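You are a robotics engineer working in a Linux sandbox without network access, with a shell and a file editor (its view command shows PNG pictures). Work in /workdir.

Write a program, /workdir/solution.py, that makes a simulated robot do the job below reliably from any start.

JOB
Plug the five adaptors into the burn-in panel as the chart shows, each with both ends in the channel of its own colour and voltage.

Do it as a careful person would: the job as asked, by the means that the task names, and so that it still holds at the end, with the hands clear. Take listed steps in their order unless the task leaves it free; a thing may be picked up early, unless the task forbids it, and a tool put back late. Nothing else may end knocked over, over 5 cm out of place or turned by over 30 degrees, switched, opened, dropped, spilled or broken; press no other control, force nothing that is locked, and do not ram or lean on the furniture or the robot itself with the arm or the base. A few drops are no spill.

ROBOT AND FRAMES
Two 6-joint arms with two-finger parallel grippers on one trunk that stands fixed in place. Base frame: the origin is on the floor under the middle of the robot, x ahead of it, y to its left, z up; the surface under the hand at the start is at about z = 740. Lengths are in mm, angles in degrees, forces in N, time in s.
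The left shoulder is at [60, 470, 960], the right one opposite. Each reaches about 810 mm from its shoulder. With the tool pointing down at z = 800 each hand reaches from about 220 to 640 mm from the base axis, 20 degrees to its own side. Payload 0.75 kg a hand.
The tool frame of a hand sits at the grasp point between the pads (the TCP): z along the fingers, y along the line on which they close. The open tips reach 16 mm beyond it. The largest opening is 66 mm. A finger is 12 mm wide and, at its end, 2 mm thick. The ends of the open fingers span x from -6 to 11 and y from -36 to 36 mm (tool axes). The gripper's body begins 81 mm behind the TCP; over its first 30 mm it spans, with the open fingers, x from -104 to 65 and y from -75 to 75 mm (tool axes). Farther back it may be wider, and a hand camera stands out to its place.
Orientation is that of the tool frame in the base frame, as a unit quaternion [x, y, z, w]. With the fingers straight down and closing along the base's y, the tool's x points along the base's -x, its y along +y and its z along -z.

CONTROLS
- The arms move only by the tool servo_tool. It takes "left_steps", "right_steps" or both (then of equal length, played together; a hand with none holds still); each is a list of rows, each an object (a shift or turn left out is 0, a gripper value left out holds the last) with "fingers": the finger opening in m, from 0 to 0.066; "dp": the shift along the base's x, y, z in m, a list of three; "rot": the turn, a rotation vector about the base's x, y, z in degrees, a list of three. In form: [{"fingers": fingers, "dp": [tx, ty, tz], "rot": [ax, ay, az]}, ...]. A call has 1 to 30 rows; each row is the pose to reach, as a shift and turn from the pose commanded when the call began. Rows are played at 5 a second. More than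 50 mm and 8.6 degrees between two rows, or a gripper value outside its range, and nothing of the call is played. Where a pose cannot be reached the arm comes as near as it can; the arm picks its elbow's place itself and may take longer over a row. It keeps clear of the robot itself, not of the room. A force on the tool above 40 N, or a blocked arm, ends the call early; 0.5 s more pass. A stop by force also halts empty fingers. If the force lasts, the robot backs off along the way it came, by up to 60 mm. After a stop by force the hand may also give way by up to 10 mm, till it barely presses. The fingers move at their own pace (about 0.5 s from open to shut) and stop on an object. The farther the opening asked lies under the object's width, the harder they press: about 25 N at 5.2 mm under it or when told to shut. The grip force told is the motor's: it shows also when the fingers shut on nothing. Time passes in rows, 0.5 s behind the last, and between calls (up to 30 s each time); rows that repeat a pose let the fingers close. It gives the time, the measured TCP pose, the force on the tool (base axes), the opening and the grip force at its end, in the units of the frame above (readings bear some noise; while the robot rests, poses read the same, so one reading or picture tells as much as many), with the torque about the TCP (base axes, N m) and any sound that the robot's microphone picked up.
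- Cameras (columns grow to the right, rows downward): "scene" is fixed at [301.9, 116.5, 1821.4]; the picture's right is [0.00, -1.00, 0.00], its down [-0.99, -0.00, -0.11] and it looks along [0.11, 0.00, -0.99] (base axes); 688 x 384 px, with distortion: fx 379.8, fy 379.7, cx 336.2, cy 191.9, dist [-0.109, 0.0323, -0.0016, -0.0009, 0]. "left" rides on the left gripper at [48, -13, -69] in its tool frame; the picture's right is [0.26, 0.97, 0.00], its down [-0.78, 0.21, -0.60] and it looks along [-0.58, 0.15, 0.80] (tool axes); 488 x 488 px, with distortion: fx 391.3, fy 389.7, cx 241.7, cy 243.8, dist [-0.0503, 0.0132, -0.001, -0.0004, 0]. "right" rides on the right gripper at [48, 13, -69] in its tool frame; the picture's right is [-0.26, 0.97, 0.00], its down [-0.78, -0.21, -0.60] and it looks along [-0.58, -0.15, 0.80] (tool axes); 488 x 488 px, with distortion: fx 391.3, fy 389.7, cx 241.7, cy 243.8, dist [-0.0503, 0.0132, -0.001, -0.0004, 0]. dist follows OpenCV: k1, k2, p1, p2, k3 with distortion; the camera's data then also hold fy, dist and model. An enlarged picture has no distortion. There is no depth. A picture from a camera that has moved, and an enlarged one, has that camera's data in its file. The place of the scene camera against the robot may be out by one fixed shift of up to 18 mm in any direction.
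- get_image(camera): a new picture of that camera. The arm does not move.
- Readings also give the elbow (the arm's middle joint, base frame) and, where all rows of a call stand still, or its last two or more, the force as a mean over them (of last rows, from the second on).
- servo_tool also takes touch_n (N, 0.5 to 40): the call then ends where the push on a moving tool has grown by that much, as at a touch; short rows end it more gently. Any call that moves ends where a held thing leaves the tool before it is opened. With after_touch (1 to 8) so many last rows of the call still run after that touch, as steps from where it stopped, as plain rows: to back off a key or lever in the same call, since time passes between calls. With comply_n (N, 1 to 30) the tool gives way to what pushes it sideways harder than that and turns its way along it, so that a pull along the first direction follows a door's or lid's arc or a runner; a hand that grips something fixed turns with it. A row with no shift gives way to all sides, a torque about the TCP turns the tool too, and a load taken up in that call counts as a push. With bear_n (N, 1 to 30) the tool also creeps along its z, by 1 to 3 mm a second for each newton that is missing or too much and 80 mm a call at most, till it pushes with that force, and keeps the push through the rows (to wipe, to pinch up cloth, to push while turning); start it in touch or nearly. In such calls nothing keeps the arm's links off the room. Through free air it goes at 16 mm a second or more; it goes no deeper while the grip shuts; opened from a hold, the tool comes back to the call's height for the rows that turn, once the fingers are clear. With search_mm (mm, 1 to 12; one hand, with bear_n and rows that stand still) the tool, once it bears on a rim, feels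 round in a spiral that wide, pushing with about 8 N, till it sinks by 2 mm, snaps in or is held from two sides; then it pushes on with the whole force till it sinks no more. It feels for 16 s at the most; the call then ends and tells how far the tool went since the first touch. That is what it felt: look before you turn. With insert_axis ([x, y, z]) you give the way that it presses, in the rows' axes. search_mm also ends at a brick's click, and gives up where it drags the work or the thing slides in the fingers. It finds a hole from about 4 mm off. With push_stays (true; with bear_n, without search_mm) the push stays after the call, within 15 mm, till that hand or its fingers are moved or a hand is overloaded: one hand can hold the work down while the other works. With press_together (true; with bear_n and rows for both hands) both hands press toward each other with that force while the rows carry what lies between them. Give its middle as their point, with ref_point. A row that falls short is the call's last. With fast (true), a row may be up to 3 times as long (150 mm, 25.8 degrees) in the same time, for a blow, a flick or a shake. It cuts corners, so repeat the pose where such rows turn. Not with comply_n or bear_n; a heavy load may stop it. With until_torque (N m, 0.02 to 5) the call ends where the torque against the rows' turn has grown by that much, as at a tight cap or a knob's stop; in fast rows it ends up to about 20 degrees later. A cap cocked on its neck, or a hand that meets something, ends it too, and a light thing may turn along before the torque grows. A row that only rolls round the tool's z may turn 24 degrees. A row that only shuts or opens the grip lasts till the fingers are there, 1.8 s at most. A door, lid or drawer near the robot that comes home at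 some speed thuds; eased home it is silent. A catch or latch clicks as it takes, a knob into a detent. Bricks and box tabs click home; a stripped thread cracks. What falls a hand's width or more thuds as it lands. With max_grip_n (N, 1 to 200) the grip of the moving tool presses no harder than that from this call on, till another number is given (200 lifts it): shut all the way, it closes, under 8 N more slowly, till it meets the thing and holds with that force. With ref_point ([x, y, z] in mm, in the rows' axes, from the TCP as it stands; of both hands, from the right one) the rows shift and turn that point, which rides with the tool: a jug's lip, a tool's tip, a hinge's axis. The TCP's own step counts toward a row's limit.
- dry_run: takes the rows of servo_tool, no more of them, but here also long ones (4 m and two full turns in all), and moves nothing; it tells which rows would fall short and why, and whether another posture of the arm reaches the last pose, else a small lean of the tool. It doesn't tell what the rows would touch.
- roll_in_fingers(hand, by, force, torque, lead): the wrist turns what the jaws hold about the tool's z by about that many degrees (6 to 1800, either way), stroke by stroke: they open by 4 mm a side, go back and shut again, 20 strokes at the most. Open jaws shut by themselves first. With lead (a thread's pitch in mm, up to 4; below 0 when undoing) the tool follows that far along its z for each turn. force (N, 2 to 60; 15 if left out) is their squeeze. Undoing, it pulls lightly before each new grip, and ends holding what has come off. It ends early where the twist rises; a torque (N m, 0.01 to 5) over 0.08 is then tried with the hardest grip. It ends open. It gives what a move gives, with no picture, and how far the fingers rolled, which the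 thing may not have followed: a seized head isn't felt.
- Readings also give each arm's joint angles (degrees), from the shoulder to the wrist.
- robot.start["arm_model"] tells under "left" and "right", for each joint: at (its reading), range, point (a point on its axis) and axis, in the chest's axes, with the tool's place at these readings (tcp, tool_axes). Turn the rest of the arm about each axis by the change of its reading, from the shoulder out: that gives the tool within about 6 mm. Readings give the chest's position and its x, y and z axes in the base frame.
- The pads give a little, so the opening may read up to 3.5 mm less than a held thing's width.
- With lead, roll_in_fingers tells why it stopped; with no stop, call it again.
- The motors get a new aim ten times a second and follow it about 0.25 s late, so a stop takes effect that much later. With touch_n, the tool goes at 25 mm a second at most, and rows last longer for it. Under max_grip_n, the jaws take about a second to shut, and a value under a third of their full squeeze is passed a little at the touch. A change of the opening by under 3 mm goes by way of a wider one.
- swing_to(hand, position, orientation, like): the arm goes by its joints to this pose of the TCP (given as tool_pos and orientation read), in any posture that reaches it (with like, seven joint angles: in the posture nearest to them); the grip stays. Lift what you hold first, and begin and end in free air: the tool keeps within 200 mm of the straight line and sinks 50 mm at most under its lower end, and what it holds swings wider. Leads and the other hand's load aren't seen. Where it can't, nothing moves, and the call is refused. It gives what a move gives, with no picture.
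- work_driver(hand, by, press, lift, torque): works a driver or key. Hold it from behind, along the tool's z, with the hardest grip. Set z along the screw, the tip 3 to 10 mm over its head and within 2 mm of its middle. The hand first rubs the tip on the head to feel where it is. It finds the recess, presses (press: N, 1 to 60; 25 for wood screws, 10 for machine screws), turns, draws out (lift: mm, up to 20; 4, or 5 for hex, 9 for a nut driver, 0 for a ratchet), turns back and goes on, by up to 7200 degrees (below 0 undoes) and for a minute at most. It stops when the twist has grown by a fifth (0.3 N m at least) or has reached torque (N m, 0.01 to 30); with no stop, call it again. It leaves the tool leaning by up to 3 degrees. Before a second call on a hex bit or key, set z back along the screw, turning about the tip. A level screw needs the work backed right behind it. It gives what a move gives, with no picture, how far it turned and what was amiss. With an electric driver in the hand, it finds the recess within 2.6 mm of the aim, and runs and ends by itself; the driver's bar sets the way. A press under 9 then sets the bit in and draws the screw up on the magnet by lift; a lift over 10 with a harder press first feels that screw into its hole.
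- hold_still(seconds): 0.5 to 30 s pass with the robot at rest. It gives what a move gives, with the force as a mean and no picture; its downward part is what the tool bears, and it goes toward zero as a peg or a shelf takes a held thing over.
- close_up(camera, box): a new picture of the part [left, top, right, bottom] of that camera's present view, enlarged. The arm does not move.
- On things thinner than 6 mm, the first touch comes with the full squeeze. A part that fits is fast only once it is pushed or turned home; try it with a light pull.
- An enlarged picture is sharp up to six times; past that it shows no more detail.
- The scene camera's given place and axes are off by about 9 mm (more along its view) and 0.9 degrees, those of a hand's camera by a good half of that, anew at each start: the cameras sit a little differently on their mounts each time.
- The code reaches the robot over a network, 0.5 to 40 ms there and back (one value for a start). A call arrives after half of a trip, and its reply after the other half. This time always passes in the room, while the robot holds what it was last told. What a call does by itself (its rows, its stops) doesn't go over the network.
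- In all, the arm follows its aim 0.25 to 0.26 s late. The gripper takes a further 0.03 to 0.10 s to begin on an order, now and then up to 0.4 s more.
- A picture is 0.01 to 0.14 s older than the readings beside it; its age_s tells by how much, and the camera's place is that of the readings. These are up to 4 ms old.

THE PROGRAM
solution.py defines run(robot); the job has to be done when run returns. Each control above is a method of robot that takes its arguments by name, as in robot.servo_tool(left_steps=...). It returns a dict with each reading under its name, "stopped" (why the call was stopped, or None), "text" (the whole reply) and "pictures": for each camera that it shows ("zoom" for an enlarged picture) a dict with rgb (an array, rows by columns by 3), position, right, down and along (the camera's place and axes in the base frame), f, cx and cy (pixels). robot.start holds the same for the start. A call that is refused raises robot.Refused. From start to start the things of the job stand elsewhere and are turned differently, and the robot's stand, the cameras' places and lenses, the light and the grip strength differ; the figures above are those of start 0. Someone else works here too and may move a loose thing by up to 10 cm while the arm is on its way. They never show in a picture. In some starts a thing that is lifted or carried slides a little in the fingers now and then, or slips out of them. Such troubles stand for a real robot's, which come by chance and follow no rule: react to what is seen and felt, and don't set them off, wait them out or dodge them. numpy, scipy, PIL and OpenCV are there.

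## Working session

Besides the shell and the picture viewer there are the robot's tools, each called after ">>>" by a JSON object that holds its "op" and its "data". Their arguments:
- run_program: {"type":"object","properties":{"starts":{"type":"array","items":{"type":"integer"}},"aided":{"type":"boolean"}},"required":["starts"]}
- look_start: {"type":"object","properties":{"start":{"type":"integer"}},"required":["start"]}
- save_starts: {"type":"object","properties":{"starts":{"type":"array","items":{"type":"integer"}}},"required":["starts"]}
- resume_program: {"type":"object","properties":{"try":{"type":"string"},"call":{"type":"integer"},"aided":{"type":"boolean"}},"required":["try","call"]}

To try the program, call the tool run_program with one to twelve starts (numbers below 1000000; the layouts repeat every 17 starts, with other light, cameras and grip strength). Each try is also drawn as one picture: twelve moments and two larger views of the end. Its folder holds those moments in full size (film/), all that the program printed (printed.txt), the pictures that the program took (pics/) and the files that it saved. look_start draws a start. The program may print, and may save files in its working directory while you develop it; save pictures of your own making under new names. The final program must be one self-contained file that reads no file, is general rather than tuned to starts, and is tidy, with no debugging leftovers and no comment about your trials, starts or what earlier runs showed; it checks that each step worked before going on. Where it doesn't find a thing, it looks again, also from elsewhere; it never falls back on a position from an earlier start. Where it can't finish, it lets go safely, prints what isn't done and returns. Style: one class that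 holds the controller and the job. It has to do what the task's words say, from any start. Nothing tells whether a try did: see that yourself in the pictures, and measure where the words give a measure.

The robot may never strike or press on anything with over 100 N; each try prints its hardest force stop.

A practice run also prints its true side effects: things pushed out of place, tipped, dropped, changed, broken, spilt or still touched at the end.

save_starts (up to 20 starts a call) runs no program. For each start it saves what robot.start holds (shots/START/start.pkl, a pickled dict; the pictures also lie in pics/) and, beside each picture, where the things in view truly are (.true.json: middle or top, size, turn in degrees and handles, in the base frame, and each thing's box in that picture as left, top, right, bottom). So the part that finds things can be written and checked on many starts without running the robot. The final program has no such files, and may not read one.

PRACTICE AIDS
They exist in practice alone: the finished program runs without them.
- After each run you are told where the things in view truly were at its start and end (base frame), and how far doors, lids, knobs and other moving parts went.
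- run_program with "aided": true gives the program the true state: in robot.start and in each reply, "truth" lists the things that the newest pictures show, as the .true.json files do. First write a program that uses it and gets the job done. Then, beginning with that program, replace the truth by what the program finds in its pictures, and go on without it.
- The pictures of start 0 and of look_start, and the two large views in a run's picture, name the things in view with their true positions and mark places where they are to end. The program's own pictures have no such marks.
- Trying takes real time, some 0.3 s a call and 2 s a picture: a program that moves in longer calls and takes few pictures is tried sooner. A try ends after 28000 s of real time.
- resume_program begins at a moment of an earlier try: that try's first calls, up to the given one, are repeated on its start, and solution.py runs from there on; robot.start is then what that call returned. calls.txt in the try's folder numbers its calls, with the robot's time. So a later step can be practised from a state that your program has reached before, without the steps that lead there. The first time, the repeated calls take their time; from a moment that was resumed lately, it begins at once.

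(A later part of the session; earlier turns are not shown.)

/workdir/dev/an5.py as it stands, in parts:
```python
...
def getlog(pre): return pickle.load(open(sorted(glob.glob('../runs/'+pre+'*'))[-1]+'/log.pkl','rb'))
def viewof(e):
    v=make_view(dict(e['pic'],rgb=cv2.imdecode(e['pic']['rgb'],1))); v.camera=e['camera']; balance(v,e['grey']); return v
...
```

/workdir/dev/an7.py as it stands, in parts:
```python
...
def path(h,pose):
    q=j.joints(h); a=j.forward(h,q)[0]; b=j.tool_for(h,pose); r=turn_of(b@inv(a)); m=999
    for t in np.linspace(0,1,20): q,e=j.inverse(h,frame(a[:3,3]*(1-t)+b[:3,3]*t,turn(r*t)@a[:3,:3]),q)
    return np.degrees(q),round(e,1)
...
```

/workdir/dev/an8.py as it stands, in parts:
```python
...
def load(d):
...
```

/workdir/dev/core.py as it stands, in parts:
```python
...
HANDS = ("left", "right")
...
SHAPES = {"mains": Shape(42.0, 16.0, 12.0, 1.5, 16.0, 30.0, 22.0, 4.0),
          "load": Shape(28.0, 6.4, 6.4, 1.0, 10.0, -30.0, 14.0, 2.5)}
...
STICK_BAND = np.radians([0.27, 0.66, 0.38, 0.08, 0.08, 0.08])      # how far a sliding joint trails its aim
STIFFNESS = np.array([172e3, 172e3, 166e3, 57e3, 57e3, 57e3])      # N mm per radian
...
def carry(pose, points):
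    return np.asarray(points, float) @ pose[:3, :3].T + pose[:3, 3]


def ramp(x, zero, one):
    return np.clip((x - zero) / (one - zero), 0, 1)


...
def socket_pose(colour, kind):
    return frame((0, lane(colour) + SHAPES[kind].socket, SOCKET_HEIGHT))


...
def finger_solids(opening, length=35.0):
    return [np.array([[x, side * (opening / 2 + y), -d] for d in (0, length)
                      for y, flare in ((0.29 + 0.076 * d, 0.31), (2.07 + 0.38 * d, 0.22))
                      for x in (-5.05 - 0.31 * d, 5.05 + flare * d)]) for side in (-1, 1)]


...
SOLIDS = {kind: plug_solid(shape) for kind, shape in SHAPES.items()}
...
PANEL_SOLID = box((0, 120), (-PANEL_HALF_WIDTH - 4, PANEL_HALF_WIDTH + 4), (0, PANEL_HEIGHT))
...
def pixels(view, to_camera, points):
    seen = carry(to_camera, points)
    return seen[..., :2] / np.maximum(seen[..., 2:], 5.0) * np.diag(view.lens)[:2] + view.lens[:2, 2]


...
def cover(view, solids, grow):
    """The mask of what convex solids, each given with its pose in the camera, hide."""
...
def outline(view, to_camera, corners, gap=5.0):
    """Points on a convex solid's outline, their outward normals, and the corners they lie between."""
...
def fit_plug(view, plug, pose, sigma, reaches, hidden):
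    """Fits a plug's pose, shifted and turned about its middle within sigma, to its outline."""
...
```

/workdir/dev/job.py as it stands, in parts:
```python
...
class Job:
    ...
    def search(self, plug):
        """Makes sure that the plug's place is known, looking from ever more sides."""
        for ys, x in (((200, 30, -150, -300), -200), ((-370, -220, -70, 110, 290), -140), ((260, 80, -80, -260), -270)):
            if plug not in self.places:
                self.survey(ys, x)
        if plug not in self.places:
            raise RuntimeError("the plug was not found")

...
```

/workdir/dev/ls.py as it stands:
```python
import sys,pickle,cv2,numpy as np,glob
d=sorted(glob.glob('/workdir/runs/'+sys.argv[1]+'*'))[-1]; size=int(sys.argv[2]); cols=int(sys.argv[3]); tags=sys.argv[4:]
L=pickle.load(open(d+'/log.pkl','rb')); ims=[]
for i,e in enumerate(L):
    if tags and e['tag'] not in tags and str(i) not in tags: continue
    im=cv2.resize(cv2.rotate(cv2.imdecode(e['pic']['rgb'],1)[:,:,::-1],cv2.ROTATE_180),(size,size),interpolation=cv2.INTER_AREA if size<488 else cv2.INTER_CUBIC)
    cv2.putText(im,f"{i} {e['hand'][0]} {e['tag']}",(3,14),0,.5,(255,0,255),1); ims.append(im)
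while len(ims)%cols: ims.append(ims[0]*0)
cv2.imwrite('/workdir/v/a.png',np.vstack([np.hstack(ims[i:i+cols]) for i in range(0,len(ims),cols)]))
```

```bash
cd /workdir/runs/012_start3; grep -v ' \. \|MISS' trace.txt | cut -c1-150 | grep -v 'found fit\|check\|confirm\|insert\|plug_in\|clear_lane' | grep -v 'look.* 1.0  \[' | head -130
```

```text
    0  calibrate left
    0  calibrate right
    0  survey 200 30 -150 -300
   14  whim(-34 167 12 y0) blum(-73 291 12 y4) blul(-70 239 6 y4) whil(-34 115 6 y-0) redm(-56 -6 12 y-13) blam(-53 -123 12 y0) blal(-54 -175 6 y-0) y
   14   survey [-308.0]
   16   whim(-34 167 12 y0) blum(-73 291 12 y4) blul(-70 239 6 y4) whil(-34 115 6 y-0) redm(-56 -6 12 y-13) blam(-53 -123 12 y0) blal(-54 -175 6 y-0) 
   16   free_spot -> (-96 -336 6 y0)
   16   pick_up right yellow load 24
   20    look 6 r 24 1.0 UNANCHORED [-148.8 -291.6   26.2] d [0. 0. 0.] [ 0. -0. -0.]
   22    grip 11.7 [-14.3   0.   -2.5]
   22   lay_down right (-96 -336 6 y0)
   25     look 7 r 0 0.0 UNANCHORED [-109.2 -330.9   39.4] d [0. 0. 0.] [-0. -0. -0.]
   25    measure_hold -> fit x [ 0.2 -0.1  1.3 -0.1 -0.3  0.6] n 22 share 0.73 shown 0.47 (-95 -331 43 y1)
   29   free_spot -> (-164 -306 12 y30)
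   29   pick_up right yellow mains 12
   35    grip 30.9 [-22.    0.   -4.4]
   35   lay_down right (-164 -306 12 y30)
   38    measure_hold -> fit x [ 0.2  0.1 -0.6  0.1 -1.   0.4] n 83 share 0.86 shown 0.71 (-159 -302 53 y30)
   42   survey 200 30 -150 -300 -200
   54   whim(-34 167 12 y0) blum(-73 291 12 y4) blul(-70 239 6 y4) whil(-34 115 6 y-0) redm(-56 -6 12 y-13) blam(-53 -123 12 y1) blal(-54 -175 6 y-0) 
   54   survey -370 -220 -70 110 290 -140
   56    look 17 r 0 0.0 UNANCHORED [-142.  -370.9  170.3] d [0. 0. 0.] [-0.  0. -0.]
   68   whim(-34 167 12 y-0) blum(-74 291 12 y4) blul(-70 239 6 y4) whil(-35 115 6 y0) redm(-56 -6 12 y-13) blam(-53 -123 12 y-1) blal(-54 -175 6 y1) 
   68   survey [np.float64(-127.85843769126353)]
   72   whim(-34 167 12 y-0) blum(-74 291 12 y4) blul(-70 239 6 y4) whil(-35 115 6 y0) redm(-56 -6 12 y-13) blam(-53 -123 12 y0) blal(-54 -175 6 y-0) 
   72   free_spot -> (-144 -88 6 y0)
   72   pick_up left red load 24
   77    grip 11.5 [-13.2   0.   -2.9]
   77   lay_down left (-144 -88 6 y0)
   80    measure_hold -> fit x [ 1.5  0.   0.2  0.   0.6 -0.2] n 18 share 0.72 shown 0.46 (-136 -93 48 y1)
   85    look 26 l 197 0.96  [-203.7  -80.1   41. ] d [-0.6 -0.2 -1.1] [-0.  -0.4 -0.1]
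   85   pick_up right red load 27
   91    look 27 r 226 0.99  [-202.4  -86.3   51.3] d [-3.1  0.5  0.6] [-0.2  1.6 -0.5]
   93    look 28 r 86 0.97  [-170.2  -90.4   23.4] d [-0.8 -1.5 -0.1] [0.1 0.  0.4]
   95    grip 11.0 [-14.5   0.   -3. ]
   99     look 29 r 66 0.99  [ -47.9 -278.4   89.1] d [ 1.8 -0.8 -1. ] [ 0.4 -1.6 -0.5]
   99    measure_hold -> fit x [ 0.  -0.1  0.4 -0.1  0.7  0.5] n 20 share 0.74 shown 0.44 (-33 -279 93 y0)
  100    measure_hold -> fit x [ 0.   0.1 -0.  -0.1  0.4  0.3] n 19 share 0.70 shown 0.44 (-15 -275 46 y-1)
  105    find_way_in -> True
  110    press_home -> True
  113    measure_gap -> -0.4 fit x [ 0.4 -0.5 -0.1 -0.3  0.  -0.5] n 30 share 0.79 shown 1.00 (0 -279 55 y-1)
  113   survey [np.float64(-126.91982361195433)]
  118   whim(-34 167 12 y-0) blum(-74 291 12 y4) blul(-70 239 6 y4) whil(-35 115 6 y0) redm(-56 -6 12 y-13) blam(-53 -123 12 y0) blal(-54 -175 6 y-0) 
  118   free_spot -> (-108 -69 12 y15)
  118   pick_up left red mains 24
  124    grip 30.9 [-22.4   0.   -4. ]
  124   lay_down left (-108 -69 12 y15)
  127    measure_hold -> fit x [ 0.3  0.1 -0.  -0.1  0.9  0.5] n 72 share 0.90 shown 0.72 (-104 -70 38 y15)
  131   pick_up right red mains 33
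  137    look 37 r 226 0.98  [-176.4  -87.4   48.7] d [-0.6  1.4  1.1] [-0.3  1.  -0.2]
  139    look 38 r 126 0.99  [-139.9  -75.7   30.3] d [0.2 0.4 0.6] [ 0.1  0.1 -0.1]
  142    grip 30.8 [-22.6   0.   -5.2]
  146     look 39 r 52 0.98  [ -58.3 -214.9   81.5] d [ 1.2 -1.  -2.1] [-0.3 -0.  -0. ]
  146    measure_hold -> fit x [ 0.5 -0.1 -0.1 -0.   0.5 -0.3] n 66 share 0.79 shown 0.68 (-35 -215 87 y-0)
  147     look 40 r 39 0.97  [ -49.  -219.6   45.5] d [-0.2 -0.2  0.3] [-0.3  0.7 -0.4]
  147    measure_hold -> fit x [-0.1  0.   0.2  0.2  0.7  0.2] n 73 share 0.87 shown 0.68 (-26 -220 50 y-0)
  152    find_way_in -> True
  158    press_home -> True
  160    measure_gap -> -0.8 fit x [ 0.8 -0.  -0.5  0.2 -1.2 -0.1] n 74 share 0.97 shown 1.00 (1 -218 55 y-0)
  160   survey [64.0]
  164   whim(-34 167 12 y-1) blum(-74 291 12 y4) blul(-70 239 6 y4) whil(-34 115 6 y0) blam(-53 -123 12 y0) blal(-54 -175 6 y-0) yell(-98 -337 6 y1) y
  164   free_spot -> (-96 4 6 y0)
  164   pick_up left white load 27
  166    look 43 l 125 0.98  [-92.2 116.   57.1] d [ 1.   1.1 -0.6] [ 0.3 -0.2  1.1]
  168    look 44 l 45 0.98  [-60.4 114.9  26.5] d [-0.2 -0.2  0.4] [ 0.1 -0.1  0.2]
  170    grip 11.3 [-13.5   0.   -3.5]
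  170   lay_down left (-96 4 6 y0)
  174     look 45 l 39 0.97  [-106.     2.6   29.9] d [-0.8  0.8 -0.8] [-0.1 -0.1 -0.6]
  174    measure_hold -> fit x [ 0.3 -0.  -0.2 -0.  -1.3  0.3] n 18 share 0.72 shown 0.46 (-92 3 34 y-0)
  178   free_spot -> (-89 56 12 y0)
  178   pick_up left white mains 21
  182    look 48 l 63 0.91  [-70.  167.8  21.6] d [-0.3  0.2  0.5] [-0.1 -0.3 -0. ]
  184    grip 30.7 [-21.    0.   -4.7]
  184   lay_down left (-89 56 12 y0)
  187    measure_hold -> fit x [ 0.5 -0.  -0.2  0.1 -0.9  0.1] n 53 share 0.65 shown 0.71 (-80 53 51 y-0)
  193   pick_up left blue load 15
  198    grip 11.5 [-12.8   0.   -3.9]
  202     look 53 l 81 0.99  [-47.6  91.1  74.7] d [-0.4  0.6  0.7] [ 0.1  0.5 -0.8]
  202    measure_hold -> fit x [ 1.   0.  -1.4  0.  -1.  -0. ] n 22 share 0.76 shown 0.49 (-34 91 77 y-1)
  203    measure_hold -> fit x [ 0.4  0.  -0.6  0.  -0.2 -0.2] n 23 share 0.77 shown 0.51 (-14 98 54 y0)
  208    find_way_in -> True
  212    press_home -> True
  216     look 55 l 163 0.99  [-53.8  95.2 110.9] d [-0.7  0.7 -0.1] [0.1 0.3 0.1]
  216    measure_gap -> -1.1 fit x [ 1.1  0.1 -0.1  0.4 -0.1  0.1] n 31 share 0.86 shown 1.00 (1 94 55 y0)
  216   pick_up left blue mains 12
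  222    grip 31.0 [-21.6   0.   -3.9]
  225     look 58 l 72 0.99  [-58.4 156.9  77.6] d [1.9 0.5 1.9] [-0.1  1.6 -0.9]
  225    measure_hold -> fit x [ 0.4 -0.1 -1.3 -0.3 -1.3 -0.1] n 81 share 0.93 shown 0.74 (-36 156 80 y-1)
  226    measure_hold -> fit x [-0.  -0.1  0.  -0.1  0.2 -0.3] n 75 share 0.87 shown 0.73 (-22 153 54 y-0)
  230    find_way_in -> True
  233    press_home -> True
  237    measure_gap -> -1.0 fit x [ 1.  -0.2 -0.4  0.3 -0.9  0.6] n 69 share 0.96 shown 1.00 (1 154 55 y1)
  237   pick_up left white mains 21
  240    look 62 l 74 0.99  [-119.8   58.4   30.1] d [ 0.3  0.3 -0. ] [ 0.  -0.3  0. ]
  242    grip 30.9 [-21.6   0.   -3.9]
  246    measure_hold -> fit x [-0.  -0.   0.3  0.3 -1.8 -0.1] n 46 share 0.55 shown 0.72 (-38 272 94 y1)
  247     look 64 l 48 0.89  [-49.2 278.   42.4] d [-0.5  0.   0.8] [-0.1 -0.   0.3]
  247    measure_hold -> fit x [ 0.5 -0.  -0.4  0.2 -0.6 -0.1] n 51 share 0.61 shown 0.73 (-27 278 46 y0)
  253    find_way_in -> False
  259    find_way_in -> False
  265    find_way_in -> True
  268    press_home -> True
  270    measure_gap -> -0.1 fit x [ 0.1  0.1  0.2 -0.2  0.1  0.2] n 39 share 0.53 shown 1.00 (0 278 55 y0)
  270   pick_up left white load 24
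  277    grip 11.2 [-14.2   0.   -3.1]
  281     look 68 l 36 0.97  [-49.8 216.7  86.5] d [-0.3 -0.7 -0.8] [-0.2  0.6 -0.3]
  281    measure_hold -> fit x [ 0.  -0.1 -0.7  0.  -0.2  0. ] n 3 share 0.11 shown 0.51 (-36 217 89 y-0)
  282     look 69 l 29 0.97  [-28.2 216.6  44.2] d [ 0.6  1.  -0.3] [-0.7  0.  -0.9]
  282    measure_hold -> fit x [-1.5 -0.2  0.5 -0.  -3.8 -0. ] n 9 share 0.31 shown 0.50 (-16 216 49 y-1)
  287    find_way_in -> True
  291    press_home -> True
  294     look 70 l 60 0.98  [-49.7 216.6 109.6] d [-0.8 -0.5  0.2] [ 0.5 -0.1  0.5]
  294    measure_gap -> -0.4 fit x [ 0.4 -0.1 -0.   0.  -0.2 -0. ] n 19 share 0.51 shown 1.00 (0 218 55 y-0)
  294   pick_up left black mains 27
  300    grip 30.8 [-22.7   0.   -4.7]
  303     look 73 l 69 0.99  [-62.2  27.3  81.9] d [-0.2  0.8 -0.3] [-0.3 -0.4 -0.1]
  303    measure_hold -> fit x [ 0.9  0.1 -1.   0.1 -0.2  0.2] n 70 share 0.92 shown 0.70 (-39 27 86 y-0)
  304     look 74 l 58 0.97  [-47.6  30.6  49.1] d [0.3 0.2 0.2] [-0.2  0.  -0.2]
  304    measure_hold -> fit x [ 0.4 -0.2 -0.1  0.2  0.2 -0.3] n 65 share 0.83 shown 0.72 (-24 30 53 y-0)
  309    find_way_in -> True
  314    press_home -> True
  317     look 75 l 97 0.99  [-63.   29.6 107.1] d [-0.8 -0.3 -0.3] [ 0.2 -0.1  0.1]
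  317    measure_gap -> -1.4 fit x [ 1.4  0.1 -0.4  0.3 -0.7  0. ] n 68 share 0.96 shown 1.00 (1 30 54 y0)
  317   survey [np.float64(-126.441422423347)]
  318   blal(-54 -178 6 y-18) yell(-98 -337 6 y1) yelm(-162 -300 12 y29)
  318   free_spot -> (-96 -126 6 y0)
  318   pick_up right black load 24
  324    found None
  324    TROUBLE the plug is not where it was
  324  recover 
```

```bash
cd /workdir/dev; python ls.py 012_start0 400 4 1 2 84 85 86 87 70 71 72 30 98 69; cp ../v/a.png ../v/b.png;  awk '$1>=317 && $1<=350' ../runs/012_start3/trace.txt | grep -v MISS | cut -c1-150 | head -30;  python ls.py 012_start3 400 4 76 77 78 79
```

```text
  317   confirm left black mains
  317     look 75 l 97 0.99  [-63.   29.6 107.1] d [-0.8 -0.3 -0.3] [ 0.2 -0.1  0.1]
  317    measure_gap -> -1.4 fit x [ 1.4  0.1 -0.4  0.3 -0.7  0. ] n 68 share 0.96 shown 1.00 (1 30 54 y0)
  317  plug_in black load
  317   survey [np.float64(-126.441422423347)]
  318    look 76 l 199 1.0  [-198.  -129.4  170.4] d [ 0.4 -2.2  1.2] [-0.2  0.2 -0.7]
  318   blal(-54 -178 6 y-18) yell(-98 -337 6 y1) yelm(-162 -300 12 y29)
  318   free_spot -> (-96 -126 6 y0)
  318   pick_up right black load 24
  324    look 77 r 70 1.0  [-104.3 -162.4   49.7] d [ 0.6  1.5 -0.1] [-0.   0.5  0.5]
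  324    found None
  324    TROUBLE the plug is not where it was
  324  recover 
  326  plug_in black load
  326   survey 200 30 -150 -300 -200
  329    look 78 l 88 1.0  [-200.4  200.4  166. ] d [-1.1 -1.  -1.4] [-0.4 -0.6  0.5]
  331    look 79 l 129 1.0  [-198.1   33.8  168. ] d [-0.3  2.3  0.6] [ 0.1  0.4 -0.3]
  335    look 80 r 167 1.0  [-202.  -151.3  162.4] d [ 0.7 -0.2  1.7] [ 0.5 -1.1  0.3]
  337    look 81 r 33 1.0  [-195.3 -298.   174.8] d [ 0.9  0.5 -0.6] [-0.1 -0.4 -0.4]
  337   yell(-98 -337 6 y1) yelm(-162 -300 12 y29) blal(-54 -179 6 y-19)
  337   pick_up left black load 36
  342    look 82 l 105 1.0  [-111.  -151.2   40.5] d [ 2.6  1.4 -0.1] [0.3 0.2 1.1]
  342    found fit x [-2.6  0.1 -0.   0.  -0.   0.2] n 23 share 0.68 shown 1.00 (-55 -179 6 y-20) score 2.45 [0.82, 0.68, 1.0, 1.0, 0.0]
  344    look 83 l 58 1.0  [ -81.5 -167.9   23.8] d [-0.2 -0.5  0.1] [-0.1 -0.3  0.2]
  346    grip 11.5 [-13.7   0.   -2.3]
  346   insert left
  350     look 84 l 101 0.97  [-48.4 -29.8  87.1] d [-0.8  0.7 -0.9] [ 0.2  0.2 -0.3]
  350    measure_hold -> fit x [ 0.4 -0.2 -0.5  0.  -0.1 -0.2] n 13 share 0.87 shown 0.31 (-34 -30 89 y-1)
```

View /workdir/v/b.png

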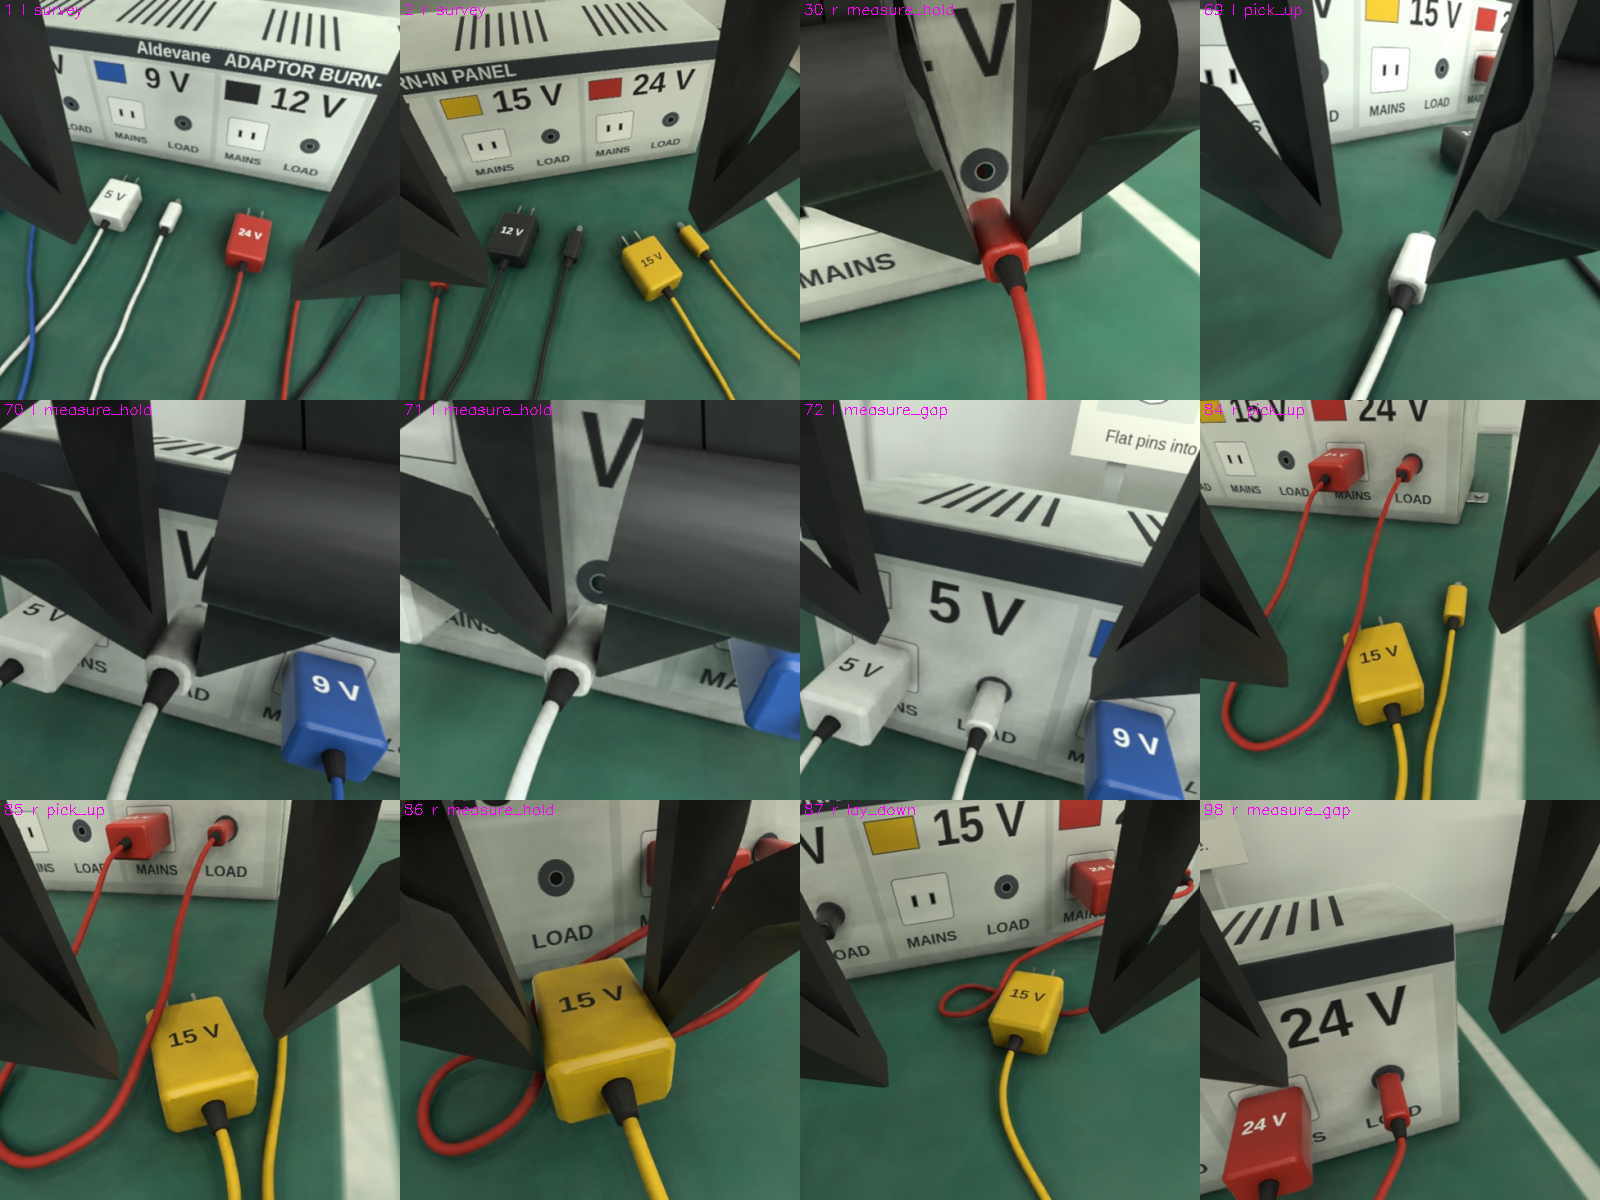

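View /workdir/v/a.png

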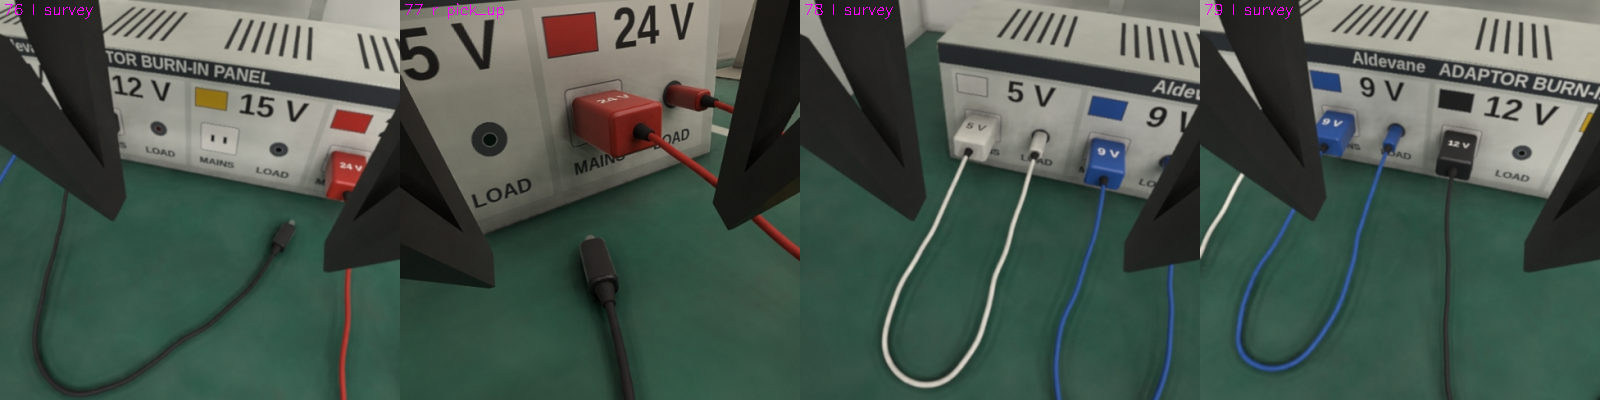

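```bash
cd /workdir/dev; cat > an11.py <<'E'
import sys
exec(open('an8.py').read().split("if __name__")[0])
out=load(glob.glob('../runs/'+sys.argv[1]+'*')[0])
K=STIFFNESS
for o in out:
    if float(sys.argv[2])<=o.t<=float(sys.argv[3]):
        tau=-o.J.T@np.r_[o.F,1000*np.array(o.r[o.h+'_torque'])]
        st=np.degrees(tau/K)
        print('%5.1f %-6.6s'%(o.t,o.tag),len(o.rows),'dc',(o.path[-1]-o.path[0])[:3],'dq',(o.q-o.q0)[:3],'lag',(o.qc-o.q)[[0,1,2,4]],'tau',st[[0,1,2,4]],'g',(o.qc-o.q-st)[[0,1,2,4]])
E
python an11.py 012_start0 163 213
```

```text
165.9 insert 14 dc [-20.93  -5.    -8.35] dq [-21.41  -5.12  -8.12] lag [-0.09  1.73 -2.96  1.61] tau [-0.1  -0.2  -0.55 -0.94] g [ 0.02  1.92 -2.41  2.56]
167.4 insert 4 dc [-1.39  6.62 -1.97] dq [-1.43  6.52 -1.42] lag [-0.04  1.83 -3.51  2.03] tau [ 0.07 -0.19 -0.65 -1.16] g [-0.11  2.02 -2.86  3.19]
168.5 find_w 2 dc [-0.44 -1.97 -0.65] dq [-0.28  0.1  -1.39] lag [-0.2  -0.25 -2.78  1.26] tau [-0.12 -0.79 -0.52 -0.25] g [-0.08  0.54 -2.25  1.51]
169.2 find_w 1 dc [-0.05 -0.78  1.04] dq [-0.02 -0.82  0.19] lag [-0.24 -0.22 -1.92  1.11] tau [-0.15 -0.2   0.61  1.47] g [-0.08 -0.02 -2.53 -0.36]
169.9 find_w 1 dc [-0.24  0.6  -1.45] dq [-0.11 -0.01 -0.69] lag [-0.36  0.39 -2.68  1.04] tau [ 0.04 -0.5  -0.51 -0.6 ] g [-0.4   0.89 -2.17  1.65]
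170.8 find_w 2 dc [-0.23  1.32 -0.45] dq [-0.2   0.28 -0.35] lag [-0.39  1.43 -2.78  1.24] tau [-0.08 -0.31 -0.86 -1.47] g [-0.31  1.74 -1.93  2.71]
171.6 find_w 1 dc [-0.32  0.06 -0.41] dq [ 0.04  0.1  -0.18] lag [-0.75  1.4  -3.01  0.95] tau [-0.52 -0.26 -0.85 -1.46] g [-0.23  1.65 -2.16  2.41]
172.3 find_w 1 dc [-0.38 -0.11  0.53] dq [-0.03 -0.04  0.23] lag [-1.1   1.33 -2.71  1.1 ] tau [-0.51  0.27 -0.08 -0.41] g [-0.59  1.06 -2.63  1.51]
173.2 find_w 2 dc [-0.4  -0.03 -1.12] dq [ 0.02  0.04 -0.06] lag [-1.52  1.26 -3.77  0.92] tau [-0.75 -0.57 -1.5  -2.5 ] g [-0.76  1.83 -2.27  3.42]
174.5 draw_o 4 dc [ 2.46 -1.77  2.58] dq [ 0.31 -0.59  1.25] lag [ 0.63  0.08 -2.44  1.61] tau [ 0.06 -0.28  0.58  1.45] g [ 0.57  0.36 -3.01  0.17]
175.2 find_w 1 dc [-1.16  1.5  -0.92] dq [-0.37 -0.07  0.19] lag [-0.16  1.65 -3.54  1.94] tau [ 0.01 -0.04 -0.31 -0.66] g [-0.17  1.69 -3.23  2.6 ]
175.9 find_w 1 dc [-0.21  0.43 -1.03] dq [-0.08  0.33 -1.05] lag [-0.28  1.75 -3.52  1.73] tau [ 0.13 -0.15 -0.83 -1.62] g [-0.41  1.9  -2.69  3.35]
176.7 find_w 1 dc [-0.3   0.02 -0.33] dq [-0.01  0.21 -0.45] lag [-0.56  1.57 -3.4   1.13] tau [-0.3  -0.34 -1.13 -1.99] g [-0.26  1.91 -2.27  3.12]
177.4 find_w 1 dc [-0.39 -0.1   0.52] dq [ 0.04 -0.01  0.07] lag [-0.99  1.47 -2.96  0.78] tau [-0.44  0.05 -0.54 -1.22] g [-0.54  1.43 -2.42  2.01]
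178.3 find_w 2 dc [-0.38 -0.04 -1.08] dq [-0.05  0.15 -0.28] lag [-1.31  1.28 -3.76  0.34] tau [-0.82 -0.4  -1.52 -2.84] g [-0.49  1.68 -2.23  3.18]
179.6 draw_o 4 dc [ 2.3  -1.95  2.87] dq [ 0.34 -0.57  1.24] lag [ 0.65 -0.1  -2.12  1.35] tau [ 0.07 -0.31  0.6   1.5 ] g [ 0.59  0.2  -2.72 -0.15]
180.3 find_w 1 dc [-1.05  0.57 -1.42] dq [-0.21 -0.04 -0.54] lag [-0.19  0.51 -3.    1.49] tau [-0.01 -0.49 -0.57 -0.67] g [-0.17  1.   -2.43  2.16]
181.3 find_w 2 dc [-0.29  1.46 -0.76] dq [-0.02  0.4  -0.71] lag [-0.46  1.58 -3.04  1.48] tau [-0.1  -0.27 -0.94 -1.68] g [-0.36  1.85 -2.11  3.16]
182.0 find_w 1 dc [-0.23 -0.12  0.7 ] dq [-0.03 -0.01  0.05] lag [-0.66  1.47 -2.4   1.22] tau [-0.53  0.21 -0.03 -0.12] g [-0.13  1.26 -2.37  1.35]
182.7 find_w 1 dc [-0.38 -0.08 -0.27] dq [-0.01  0.02 -0.02] lag [-1.04  1.37 -2.65  0.93] tau [-0.76 -0.06 -0.5  -0.88] g [-0.28  1.43 -2.14  1.82]
183.4 find_w 1 dc [-0.38 -0.07 -0.28] dq [0.   0.01 0.  ] lag [-1.42  1.29 -2.93  0.66] tau [-0.74 -0.33 -1.11 -1.85] g [-0.68  1.61 -1.82  2.51]
184.8 draw_o 4 dc [ 2.44 -1.72  1.66] dq [ 0.5  -0.03  0.41] lag [ 0.53 -0.4  -1.68  1.17] tau [-0.02 -0.36  0.38  1.21] g [ 0.55 -0.04 -2.06 -0.04]
185.5 find_w 1 dc [-0.93  0.14  0.77] dq [-0.15 -0.04  1.02] lag [-0.25 -0.21 -1.94  1.33] tau [-0.24 -0.34  0.43  1.28] g [-0.01  0.13 -2.37  0.05]
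186.2 find_w 1 dc [-0.26  1.7  -1.38] dq [-0.45 -0.02 -0.37] lag [-0.06  1.51 -2.94  1.37] tau [ 0.26 -0.27 -0.85 -1.53] g [-0.33  1.78 -2.09  2.9 ]
186.9 find_w 1 dc [-0.18  0.38 -0.72] dq [-0.06  0.25 -0.42] lag [-0.18  1.64 -3.25  1.49] tau [ 0.05  0.23 -0.2  -0.77] g [-0.23  1.41 -3.05  2.26]
187.6 find_w 1 dc [-0.34  0.1  -0.49] dq [-0.04  0.12 -0.29] lag [-0.48  1.62 -3.45  1.24] tau [-0.29 -0.1  -1.2  -2.34] g [-0.19  1.72 -2.25  3.57]
188.3 find_w 1 dc [-0.38 -0.08 -0.27] dq [ 0.1   0.21 -0.42] lag [-0.96  1.33 -3.3   0.25] tau [-0.61 -0.26 -1.69 -3.15] g [-0.34  1.59 -1.61  3.4 ]
189.1 find_w 1 dc [-0.39 -0.1   0.51] dq [-0.    0.01  0.  ] lag [-1.35  1.22 -2.79 -0.03] tau [-0.58  0.3  -0.94 -2.34] g [-0.76  0.92 -1.85  2.31]
190.4 draw_o 4 dc [ 2.25 -2.19  2.79] dq [ 0.35 -0.8   2.12] lag [ 0.56 -0.17 -2.12  1.32] tau [-0.15 -0.09  0.69  1.55] g [ 0.71 -0.08 -2.81 -0.23]
191.3 insert 2 dc [ 1.27 -4.86  3.07] dq [ 1.3  -4.78  2.7 ] lag [ 0.52 -0.24 -1.75  1.55] tau [ 0.07 -0.09  0.61  1.36] g [ 0.46 -0.15 -2.36  0.19]
192.5 insert 3 dc [-1.76  5.97 -4.42] dq [-1.23  4.03 -2.87] lag [-0.01  1.7  -3.3   1.8 ] tau [ 0.11 -0.34 -0.81 -1.38] g [-0.11  2.04 -2.49  3.18]
193.3 find_w 1 dc [-0.05  0.41 -0.17] dq [ 0.03  0.75 -0.79] lag [-0.08  1.36 -2.68  0.85] tau [ 0.12 -0.25 -0.77 -1.45] g [-0.21  1.61 -1.91  2.29]
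194.1 find_w 1 dc [-0.24  0.37 -0.66] dq [-0.    0.23 -0.27] lag [-0.31  1.51 -3.08  1.33] tau [ 0.13 -0.21 -0.83 -1.6 ] g [-0.45  1.73 -2.25  2.93]
194.8 find_w 1 dc [-0.2   0.36 -0.72] dq [-0.46  0.48 -0.99] lag [-0.05  1.4  -2.82  1.44] tau [-0.04 -0.09 -0.66 -1.26] g [-0.01  1.48 -2.16  2.7 ]
195.6 find_w 1 dc [-0.43  0.25 -0.78] dq [ 0.03  0.24 -0.48] lag [-0.51  1.41 -3.11  1.08] tau [-0.22 -0.31 -1.01 -1.75] g [-0.29  1.73 -2.11  2.83]
196.3 find_w 1 dc [-0.37 -0.48  0.56] dq [0.02 0.03 0.01] lag [-0.9   0.9  -2.57  0.75] tau [-0.67 -0.02 -0.36 -0.74] g [-0.23  0.92 -2.21  1.49]
197.2 find_w 2 dc [-0.4  -0.29 -0.69] dq [ 0.02  0.01 -0.02] lag [-1.32  0.61 -3.24  0.54] tau [-0.56 -1.1  -1.73 -2.47] g [-0.76  1.71 -1.51  3.01]
198.6 draw_o 4 dc [ 2.48 -1.32  2.8 ] dq [ 0.67 -0.56  1.65] lag [ 0.49 -0.15 -2.09  1.24] tau [-0.15 -0.36  0.46  1.32] g [ 0.64  0.2  -2.55 -0.08]
199.3 find_w 1 dc [-0.73  0.01 -0.31] dq [ 0.02 -0.08  0.12] lag [-0.25 -0.06 -2.53  1.28] tau [-0.02 -0.6  -0.23  0.16] g [-0.23  0.54 -2.3   1.12]
200.0 find_w 1 dc [-0.    0.02 -0.65] dq [-0.04  0.04 -0.47] lag [-0.22 -0.08 -2.7   1.34] tau [-0.03 -0.36  0.17  0.67] g [-0.19  0.28 -2.87  0.67]
200.7 find_w 1 dc [ 0.   -0.03  0.93] dq [-0.01 -0.12  0.43] lag [-0.2   0.   -2.21  1.55] tau [-0.14 -0.32  0.48  1.33] g [-0.06  0.33 -2.69  0.23]
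201.4 find_w 1 dc [-0.    0.02 -0.84] dq [-0.1  0.  -0.2] lag [-0.11  0.02 -2.85  1.27] tau [-0.2  -0.5  -0.25 -0.01] g [ 0.1   0.52 -2.6   1.28]
202.2 find_w 1 dc [-0.24  1.68 -0.71] dq [-0.14  0.02 -0.54] lag [-0.21  1.68 -3.03  1.23] tau [-0.01 -0.08 -0.6  -1.17] g [-0.2   1.76 -2.43  2.4 ]
202.9 find_w 1 dc [-0.22  0.34 -0.71] dq [-0.21  0.48 -0.8 ] lag [-0.23  1.54 -2.94  1.26] tau [-0.02 -0.36 -0.86 -1.43] g [-0.21  1.9  -2.08  2.69]
203.6 find_w 1 dc [-0.4   0.21 -0.68] dq [-0.07  0.22 -0.34] lag [-0.56  1.53 -3.28  1.26] tau [-0.13 -0.2  -0.95 -1.88] g [-0.42  1.72 -2.33  3.14]
204.3 find_w 1 dc [-0.4  -0.05 -0.32] dq [ 0.04  0.06 -0.03] lag [-0.99  1.41 -3.57  1.07] tau [-0.34 -0.4  -1.55 -2.92] g [-0.65  1.81 -2.02  3.98]
205.0 find_w 1 dc [-0.4  -0.06 -0.31] dq [-0.01  0.08 -0.15] lag [-1.37  1.27 -3.73  0.67] tau [-0.74 -0.61 -1.92 -3.36] g [-0.63  1.88 -1.81  4.03]
206.3 draw_o 4 dc [ 2.51 -1.9   3.08] dq [ 0.57 -0.42  1.32] lag [ 0.56 -0.22 -1.97  1.5 ] tau [-0.15 -0.2   0.53  1.38] g [ 0.72 -0.02 -2.5   0.13]
207.1 find_w 1 dc [-1.12 -0.7   1.33] dq [-0.29 -0.63  1.19] lag [-0.27 -0.29 -1.84  0.98] tau [-0.21 -0.16  0.58  1.38] g [-0.05 -0.12 -2.42 -0.4 ]
207.8 find_w 1 dc [-0.07 -0.13  0.1 ] dq [-0.08 -0.02  0.02] lag [-0.25 -0.4  -1.75  1.01] tau [-0.26 -0.47  0.23  1.  ] g [ 0.    0.06 -1.98  0.  ]
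208.5 find_w 1 dc [-0.01  0.   -0.  ] dq [ 0.01 -0.01  0.03] lag [-0.27 -0.39 -1.78  1.01] tau [-0.17 -0.2   0.35  0.98] g [-0.09 -0.19 -2.12  0.03]
209.2 find_w 1 dc [-0. -0.  0.] dq [ 0.03 -0.05  0.09] lag [-0.3  -0.34 -1.87  1.1 ] tau [-0.1  -0.27  0.29  0.9 ] g [-0.19 -0.07 -2.15  0.2 ]
209.9 find_w 1 dc [-0.24  1.7  -1.52] dq [-0.35  0.05 -0.2 ] lag [-0.19  1.32 -3.19  1.7 ] tau [ 0.03 -0.16 -0.63 -1.23] g [-0.22  1.48 -2.56  2.93]
210.7 find_w 1 dc [-0.21  0.34 -0.77] dq [-0.18  0.07 -0.69] lag [-0.23  1.59 -3.28  1.95] tau [ 0.14 -0.45 -0.91 -1.48] g [-0.37  2.05 -2.37  3.43]
211.4 find_w 1 dc [-0.42  0.24 -0.75] dq [-0.23  0.82 -1.25] lag [-0.41  1.01 -2.78  1.24] tau [-0.   -0.47 -1.12 -1.9 ] g [-0.41  1.48 -1.66  3.14]
212.3 find_w 2 dc [-0.65  0.41 -1.23] dq [-0.27  0.23 -0.58] lag [-0.79  1.2  -3.43  0.97] tau [-0.38 -0.93 -1.52 -2.29] g [-0.41  2.13 -1.91  3.26]
```

```bash
cd /workdir/dev; cat > an12.py <<'E'
import sys,re
exec(open('an8.py').read().split("if __name__")[0])
from scipy.optimize import minimize
D=[]
for d in sorted(sum([glob.glob('../runs/'+a+'*') for a in sys.argv[1:]],[])):
    out=load(d); lines=[l for l in open(d+'/trace.txt') if ' . ' in l]; k=0
    for o in out:
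        o.free=o.tag in('survey','pick_up','insert','confirm','check','plug_in')
        if o.tag in('find_way_in','press_home','draw_out') and not o.r['stopped']:
            m=re.search(r' \. (\S+) \[\s*(\S+)',lines[k]); k+=1; o.free=m[1] in('None','0') and float(m[2])<-1.2
        o.G=abs(o.J[2])/100
    for h in HANDS: D.append((d[-10:]+h[0],[o for o in out if o.h==h]))
def run(O,j,b0,b1,gain,extra,big=1,sag=0):
    s=0; E=[]; G0=None
    for o in O:
        b=b0+b1*o.G[j]; c=o.path[:,j]; s0=s; q=0; last=0
        dg=0 if G0 is None else sag*(o.J[2,j]/100-G0); G0=o.J[2,j]/100
        for dc in np.diff(c):
            s+=dc+dg/(len(c)-1); over=s-min(max(s,-b),b); q+=over; s-=over
            if over: last=np.sign(over)
        moved=o.q[j]-o.q0[j]; sp=s; s=s+q-moved
        size=abs(o.q-o.q0).max()
        if o.free: E.append((moved-q,size))
        if o.r['stopped']: s=0
        elif o.free:
            slid=ramp(abs(moved),.05,.25)*(gain+(big-gain)*ramp(size,2,10))
            s=np.clip(s+slid*((sp if size>2 else np.sign(moved)*b)-s),-b-extra,b+extra)
    return np.array(E)
def cost(sets,j,*p):
    E=np.vstack([run(O,j,*p) for _,O in sets]); return np.mean(np.minimum(abs(E[E[:,1]<2.5,0]),1)),np.mean(np.minimum(abs(E[E[:,1]>=2.5,0]),2))
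if __name__=='__main__':
  for j in (0,1,2,4):
    b=np.degrees(STICK_BAND[j]); print('joint',j,'now',np.array(cost(D,j,b,0,.35,.4)))
    f=minimize(lambda p:np.dot(cost(D,j,*p),[1,.3]),[b/2,.08,.5,.2,.8,.05],method='Nelder-Mead',options=dict(maxfev=260,initial_simplex=np.array([b/2,.08,.5,.2,.8,.05])+np.vstack([np.zeros(6),np.diag([.15,.04,.2,.15,.15,.1])]))); print('  all',f.x,np.array(cost(D,j,*f.x)))
    for S in D:
        bs=np.arange(-.3,.31,.05); c=[np.dot(cost([S],j,f.x[0]+e,*f.x[1:]),[1,.3]) for e in bs]; print('     ',S[0],bs[np.argmin(c)].round(2),np.round(min(c),2),end='')
    print()
E
time python an12.py 012
```

```text
joint 0 now [0.08 0.24]
  all [0.34 0.21 0.31 0.1  0.36 0.06] [0.06 0.22]
      012_start0l -0.0 0.13      012_start0r 0.05 0.14      012_start3l -0.0 0.11      012_start3r -0.1 0.12
joint 1 now [0.17 0.33]
  all [-0.1   0.17  0.34  0.49  0.58 -0.22] [0.1  0.23]
      012_start0l -0.0 0.18      012_start0r -0.0 0.17      012_start3l -0.0 0.13      012_start3r 0.05 0.21
joint 2 now [0.25 0.67]
  all [0.2  0.12 0.06 0.25 0.64 0.14] [0.19 0.55]
      012_start0l -0.0 0.3      012_start0r 0.1 0.4      012_start3l -0.05 0.27      012_start3r 0.2 0.53
joint 4 now [0.21 0.52]
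  all [ 0.1   0.11 -0.02  0.24  0.5   0.55] [0.19 0.46]
      012_start0l -0.0 0.27      012_start0r 0.05 0.4      012_start3l -0.05 0.26      012_start3r -0.0 0.46
real	0m14.720s
user	0m14.856s
sys	0m0.052s
```

```bash
cd /workdir/runs; for d in 012*; do awk '/pick_up/{p=$3" "$4" "$5" "$6} /look/{l2=l1; l1=$0} / \. 1 /{last=$0} /press_home -> True/{split(last,a,"[][]"); split(l1,b,"[][]"); split(l2,c,"[][]"); n=split(l1,w," "); split(l2,v," "); print p, "|", a[2], "| look",w[3],w[5], b[4], "|", v[5], c[4]}' $d/trace.txt; done
```

```text
right red load 24 | 15.2 -0.7  1.1 | look 30 32  3.5  1.4 -0.6 | 59 -2.3 -1.3  0.7
right red mains 24 | 16.9 -0.5 -0.1 | look 42 43 -0.8 -0.9  0.5 | 39  2.1  0.4 -0.6
left blue load 24 | 11.4  1.  -1.6 | look 56 18 0. 0. 0. | 92 0.8 3.8 3.5
left blue mains 24 | 16.  -0.5  0.7 | look 61 49 -0.9 -0.5  0.5 | 44 1.6 4.2 3.4
left white mains 21 | 18.1 -1.4 -0.1 | look 66 42 -0.5  0.1  0.6 | 41 4.7 4.3 3.3
left white load 24 | 15.9  0.   1.9 | look 71 17 0. 0. 0. | 26  0.7 -3.   0.9
left black mains 24 | 17.1 -0.  -0.5 | look 76 57  0.1  0.7 -0.1 | 44 1.4 0.2 0.1
left black load 24 | 11.3  0.5 -2.5 | look 81 20 0. 0. 0. | 63 -0.1 -1.3 -2.9
left yellow mains 24 | 15.8 -2.9  1.  | look 91 52 -0.9 -1.2  0.7 | 45  0.3 -0.4 -0.6
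right yellow load 27 | 10.3  0.7 -0.1 | look 96 29 -0.2  1.3 -1.3 | 29  0.4 -3.9  1.1
right yellow load 27 | 11.   1.9  0.6 | look 98 34 1.1 2.2 0.6 | 58  1.7 -0.  -0.8
right red load 27 | 11.6  1.  -0.6 | look 30 26  1.4  1.4 -0.4 | 66  1.8 -0.8 -1. 
right red mains 33 | 16.5  0.   0.  | look 40 39 -0.2 -0.2  0.3 | 52  1.2 -1.  -2.1
left blue load 15 | 11.4 -0.2 -0.7 | look 54 44  0.5  0.1 -0.2 | 81 -0.4  0.6  0.7
left blue mains 12 | 16.  -0.5  0.3 | look 59 59 -0.4  0.1  0.5 | 72 1.9 0.5 1.9
left white mains 21 | 15.8 -0.7  0.8 | look 64 48 -0.5  0.   0.8 | 42 -0.3 -2.5  0.7
left white load 24 | 11.2  0.1 -0.4 | look 69 29  0.6  1.  -0.3 | 36 -0.3 -0.7 -0.8
left black mains 27 | 17.5  0.2 -0.2 | look 74 58 0.3 0.2 0.2 | 69 -0.2  0.8 -0.3
left black load 36 | 11.7 -0.1 -0.6 | look 85 47  0.3 -0.3 -0.2 | 101 -0.8  0.7 -0.9
left yellow mains 24 | 16.5 -0.1  0.4 | look 95 61 -0.  -0.6  0.4 | 57  0.6  0.1 -0.1
right yellow load 27 | 10.2  0.8 -0.9 | look 100 20 0. 0. 0. | 23 0. 0. 0.
```

```bash
cd /workdir/dev; cat > an13.py <<'E'
exec(open('an5.py').read().split("if __name__")[0])
import sys
def full(e):
    v=viewof(e); v.fingers=cover(v,[(inv(e['mount']),s) for s in finger_solids(e['opening'],70)],4); v.anchored=e['anchored']
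    plugs=[(socket_pose(*p),p[1]) for p in e['plugged']]+([(v.camera@inv(e['mount'])@e['held'],e['plug'][1])] if e['plug'] else [])
    v.hidden=v.fingers|cover(v,[(inv(v.camera)@p,SOLIDS[k]) for p,k in plugs],5); v.off_table=v.hidden|cover(v,[(inv(v.camera),PANEL_SOLID)],1)
    return v
def crop(v,pose,kind,marks=None,size=400,solids=None,gamma=.6):
    T=inv(v.camera)@pose; c=pixels(v,T,[-SHAPES[kind].length/2,0,0]); r=SHAPES[kind].length*1.05*v.lens[0,0]/norm(carry(T,[-SHAPES[kind].length/2,0,0])); s=size/2/r
    M=np.array([[-s,0,size/2+s*c[0]],[0,-s,size/2+s*c[1]]])
    im=cv2.warpAffine((255*(v.rgb.clip(0,255)/255)**gamma)[:,:,::-1].astype(np.uint8),M,(size,size),flags=cv2.INTER_CUBIC)
    for sol in solids or [SOLIDS[kind]]:
        for u in pixels(v,T,outline(v,T,sol,5)[0]): cv2.circle(im,tuple(int(round(a)) for a in M@np.r_[u,1]),1,(255,0,255),-1)
    if marks is not None:
        for u in marks: cv2.circle(im,tuple(int(round(a)) for a in M@np.r_[u,1]),1,(0,255,0),-1)
    return im
def sheet(ims,cols,name='a'):
    while len(ims)%cols: ims.append(ims[0]*0)
    cv2.imwrite(f'../v/{name}.png',np.vstack([np.hstack(ims[i:i+cols]) for i in range(0,len(ims),cols)]))
def cone(kind,r0,r1,l):
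    a=np.arange(16)*np.pi/8
    return np.vstack([np.c_[0*a+x-SHAPES[kind].length,r*np.cos(a),r*np.sin(a)] for x,r in((0,r0),(-l,r1))])
if __name__=='__main__':
    ims=[]
    for run,idx in (('012_start0',(47,51,65,66,70,71,67,72)),('012_start3',(29,39,68,73))):
        L=getlog(run)
        for i in idx:
            e=L[i]; v=full(e); plug=e['plug'] or e['args'][1]
            P=v.camera@inv(e['mount'])@e['held'] if e['plug'] else socket_pose(*plug)
            f=fit_plug(v,plug,P,[3,.4,3,.5,4,.5],(1.5,1,.5,0),v.fingers)
            ims.append(crop(v,f.pose,plug[1],getattr(f,'marks',None),solids=[SOLIDS[plug[1]],cone(plug[1],4.2,2.6,10)]))
    sheet(ims,4)
E
python an13.py
```

```text
(no output)
```

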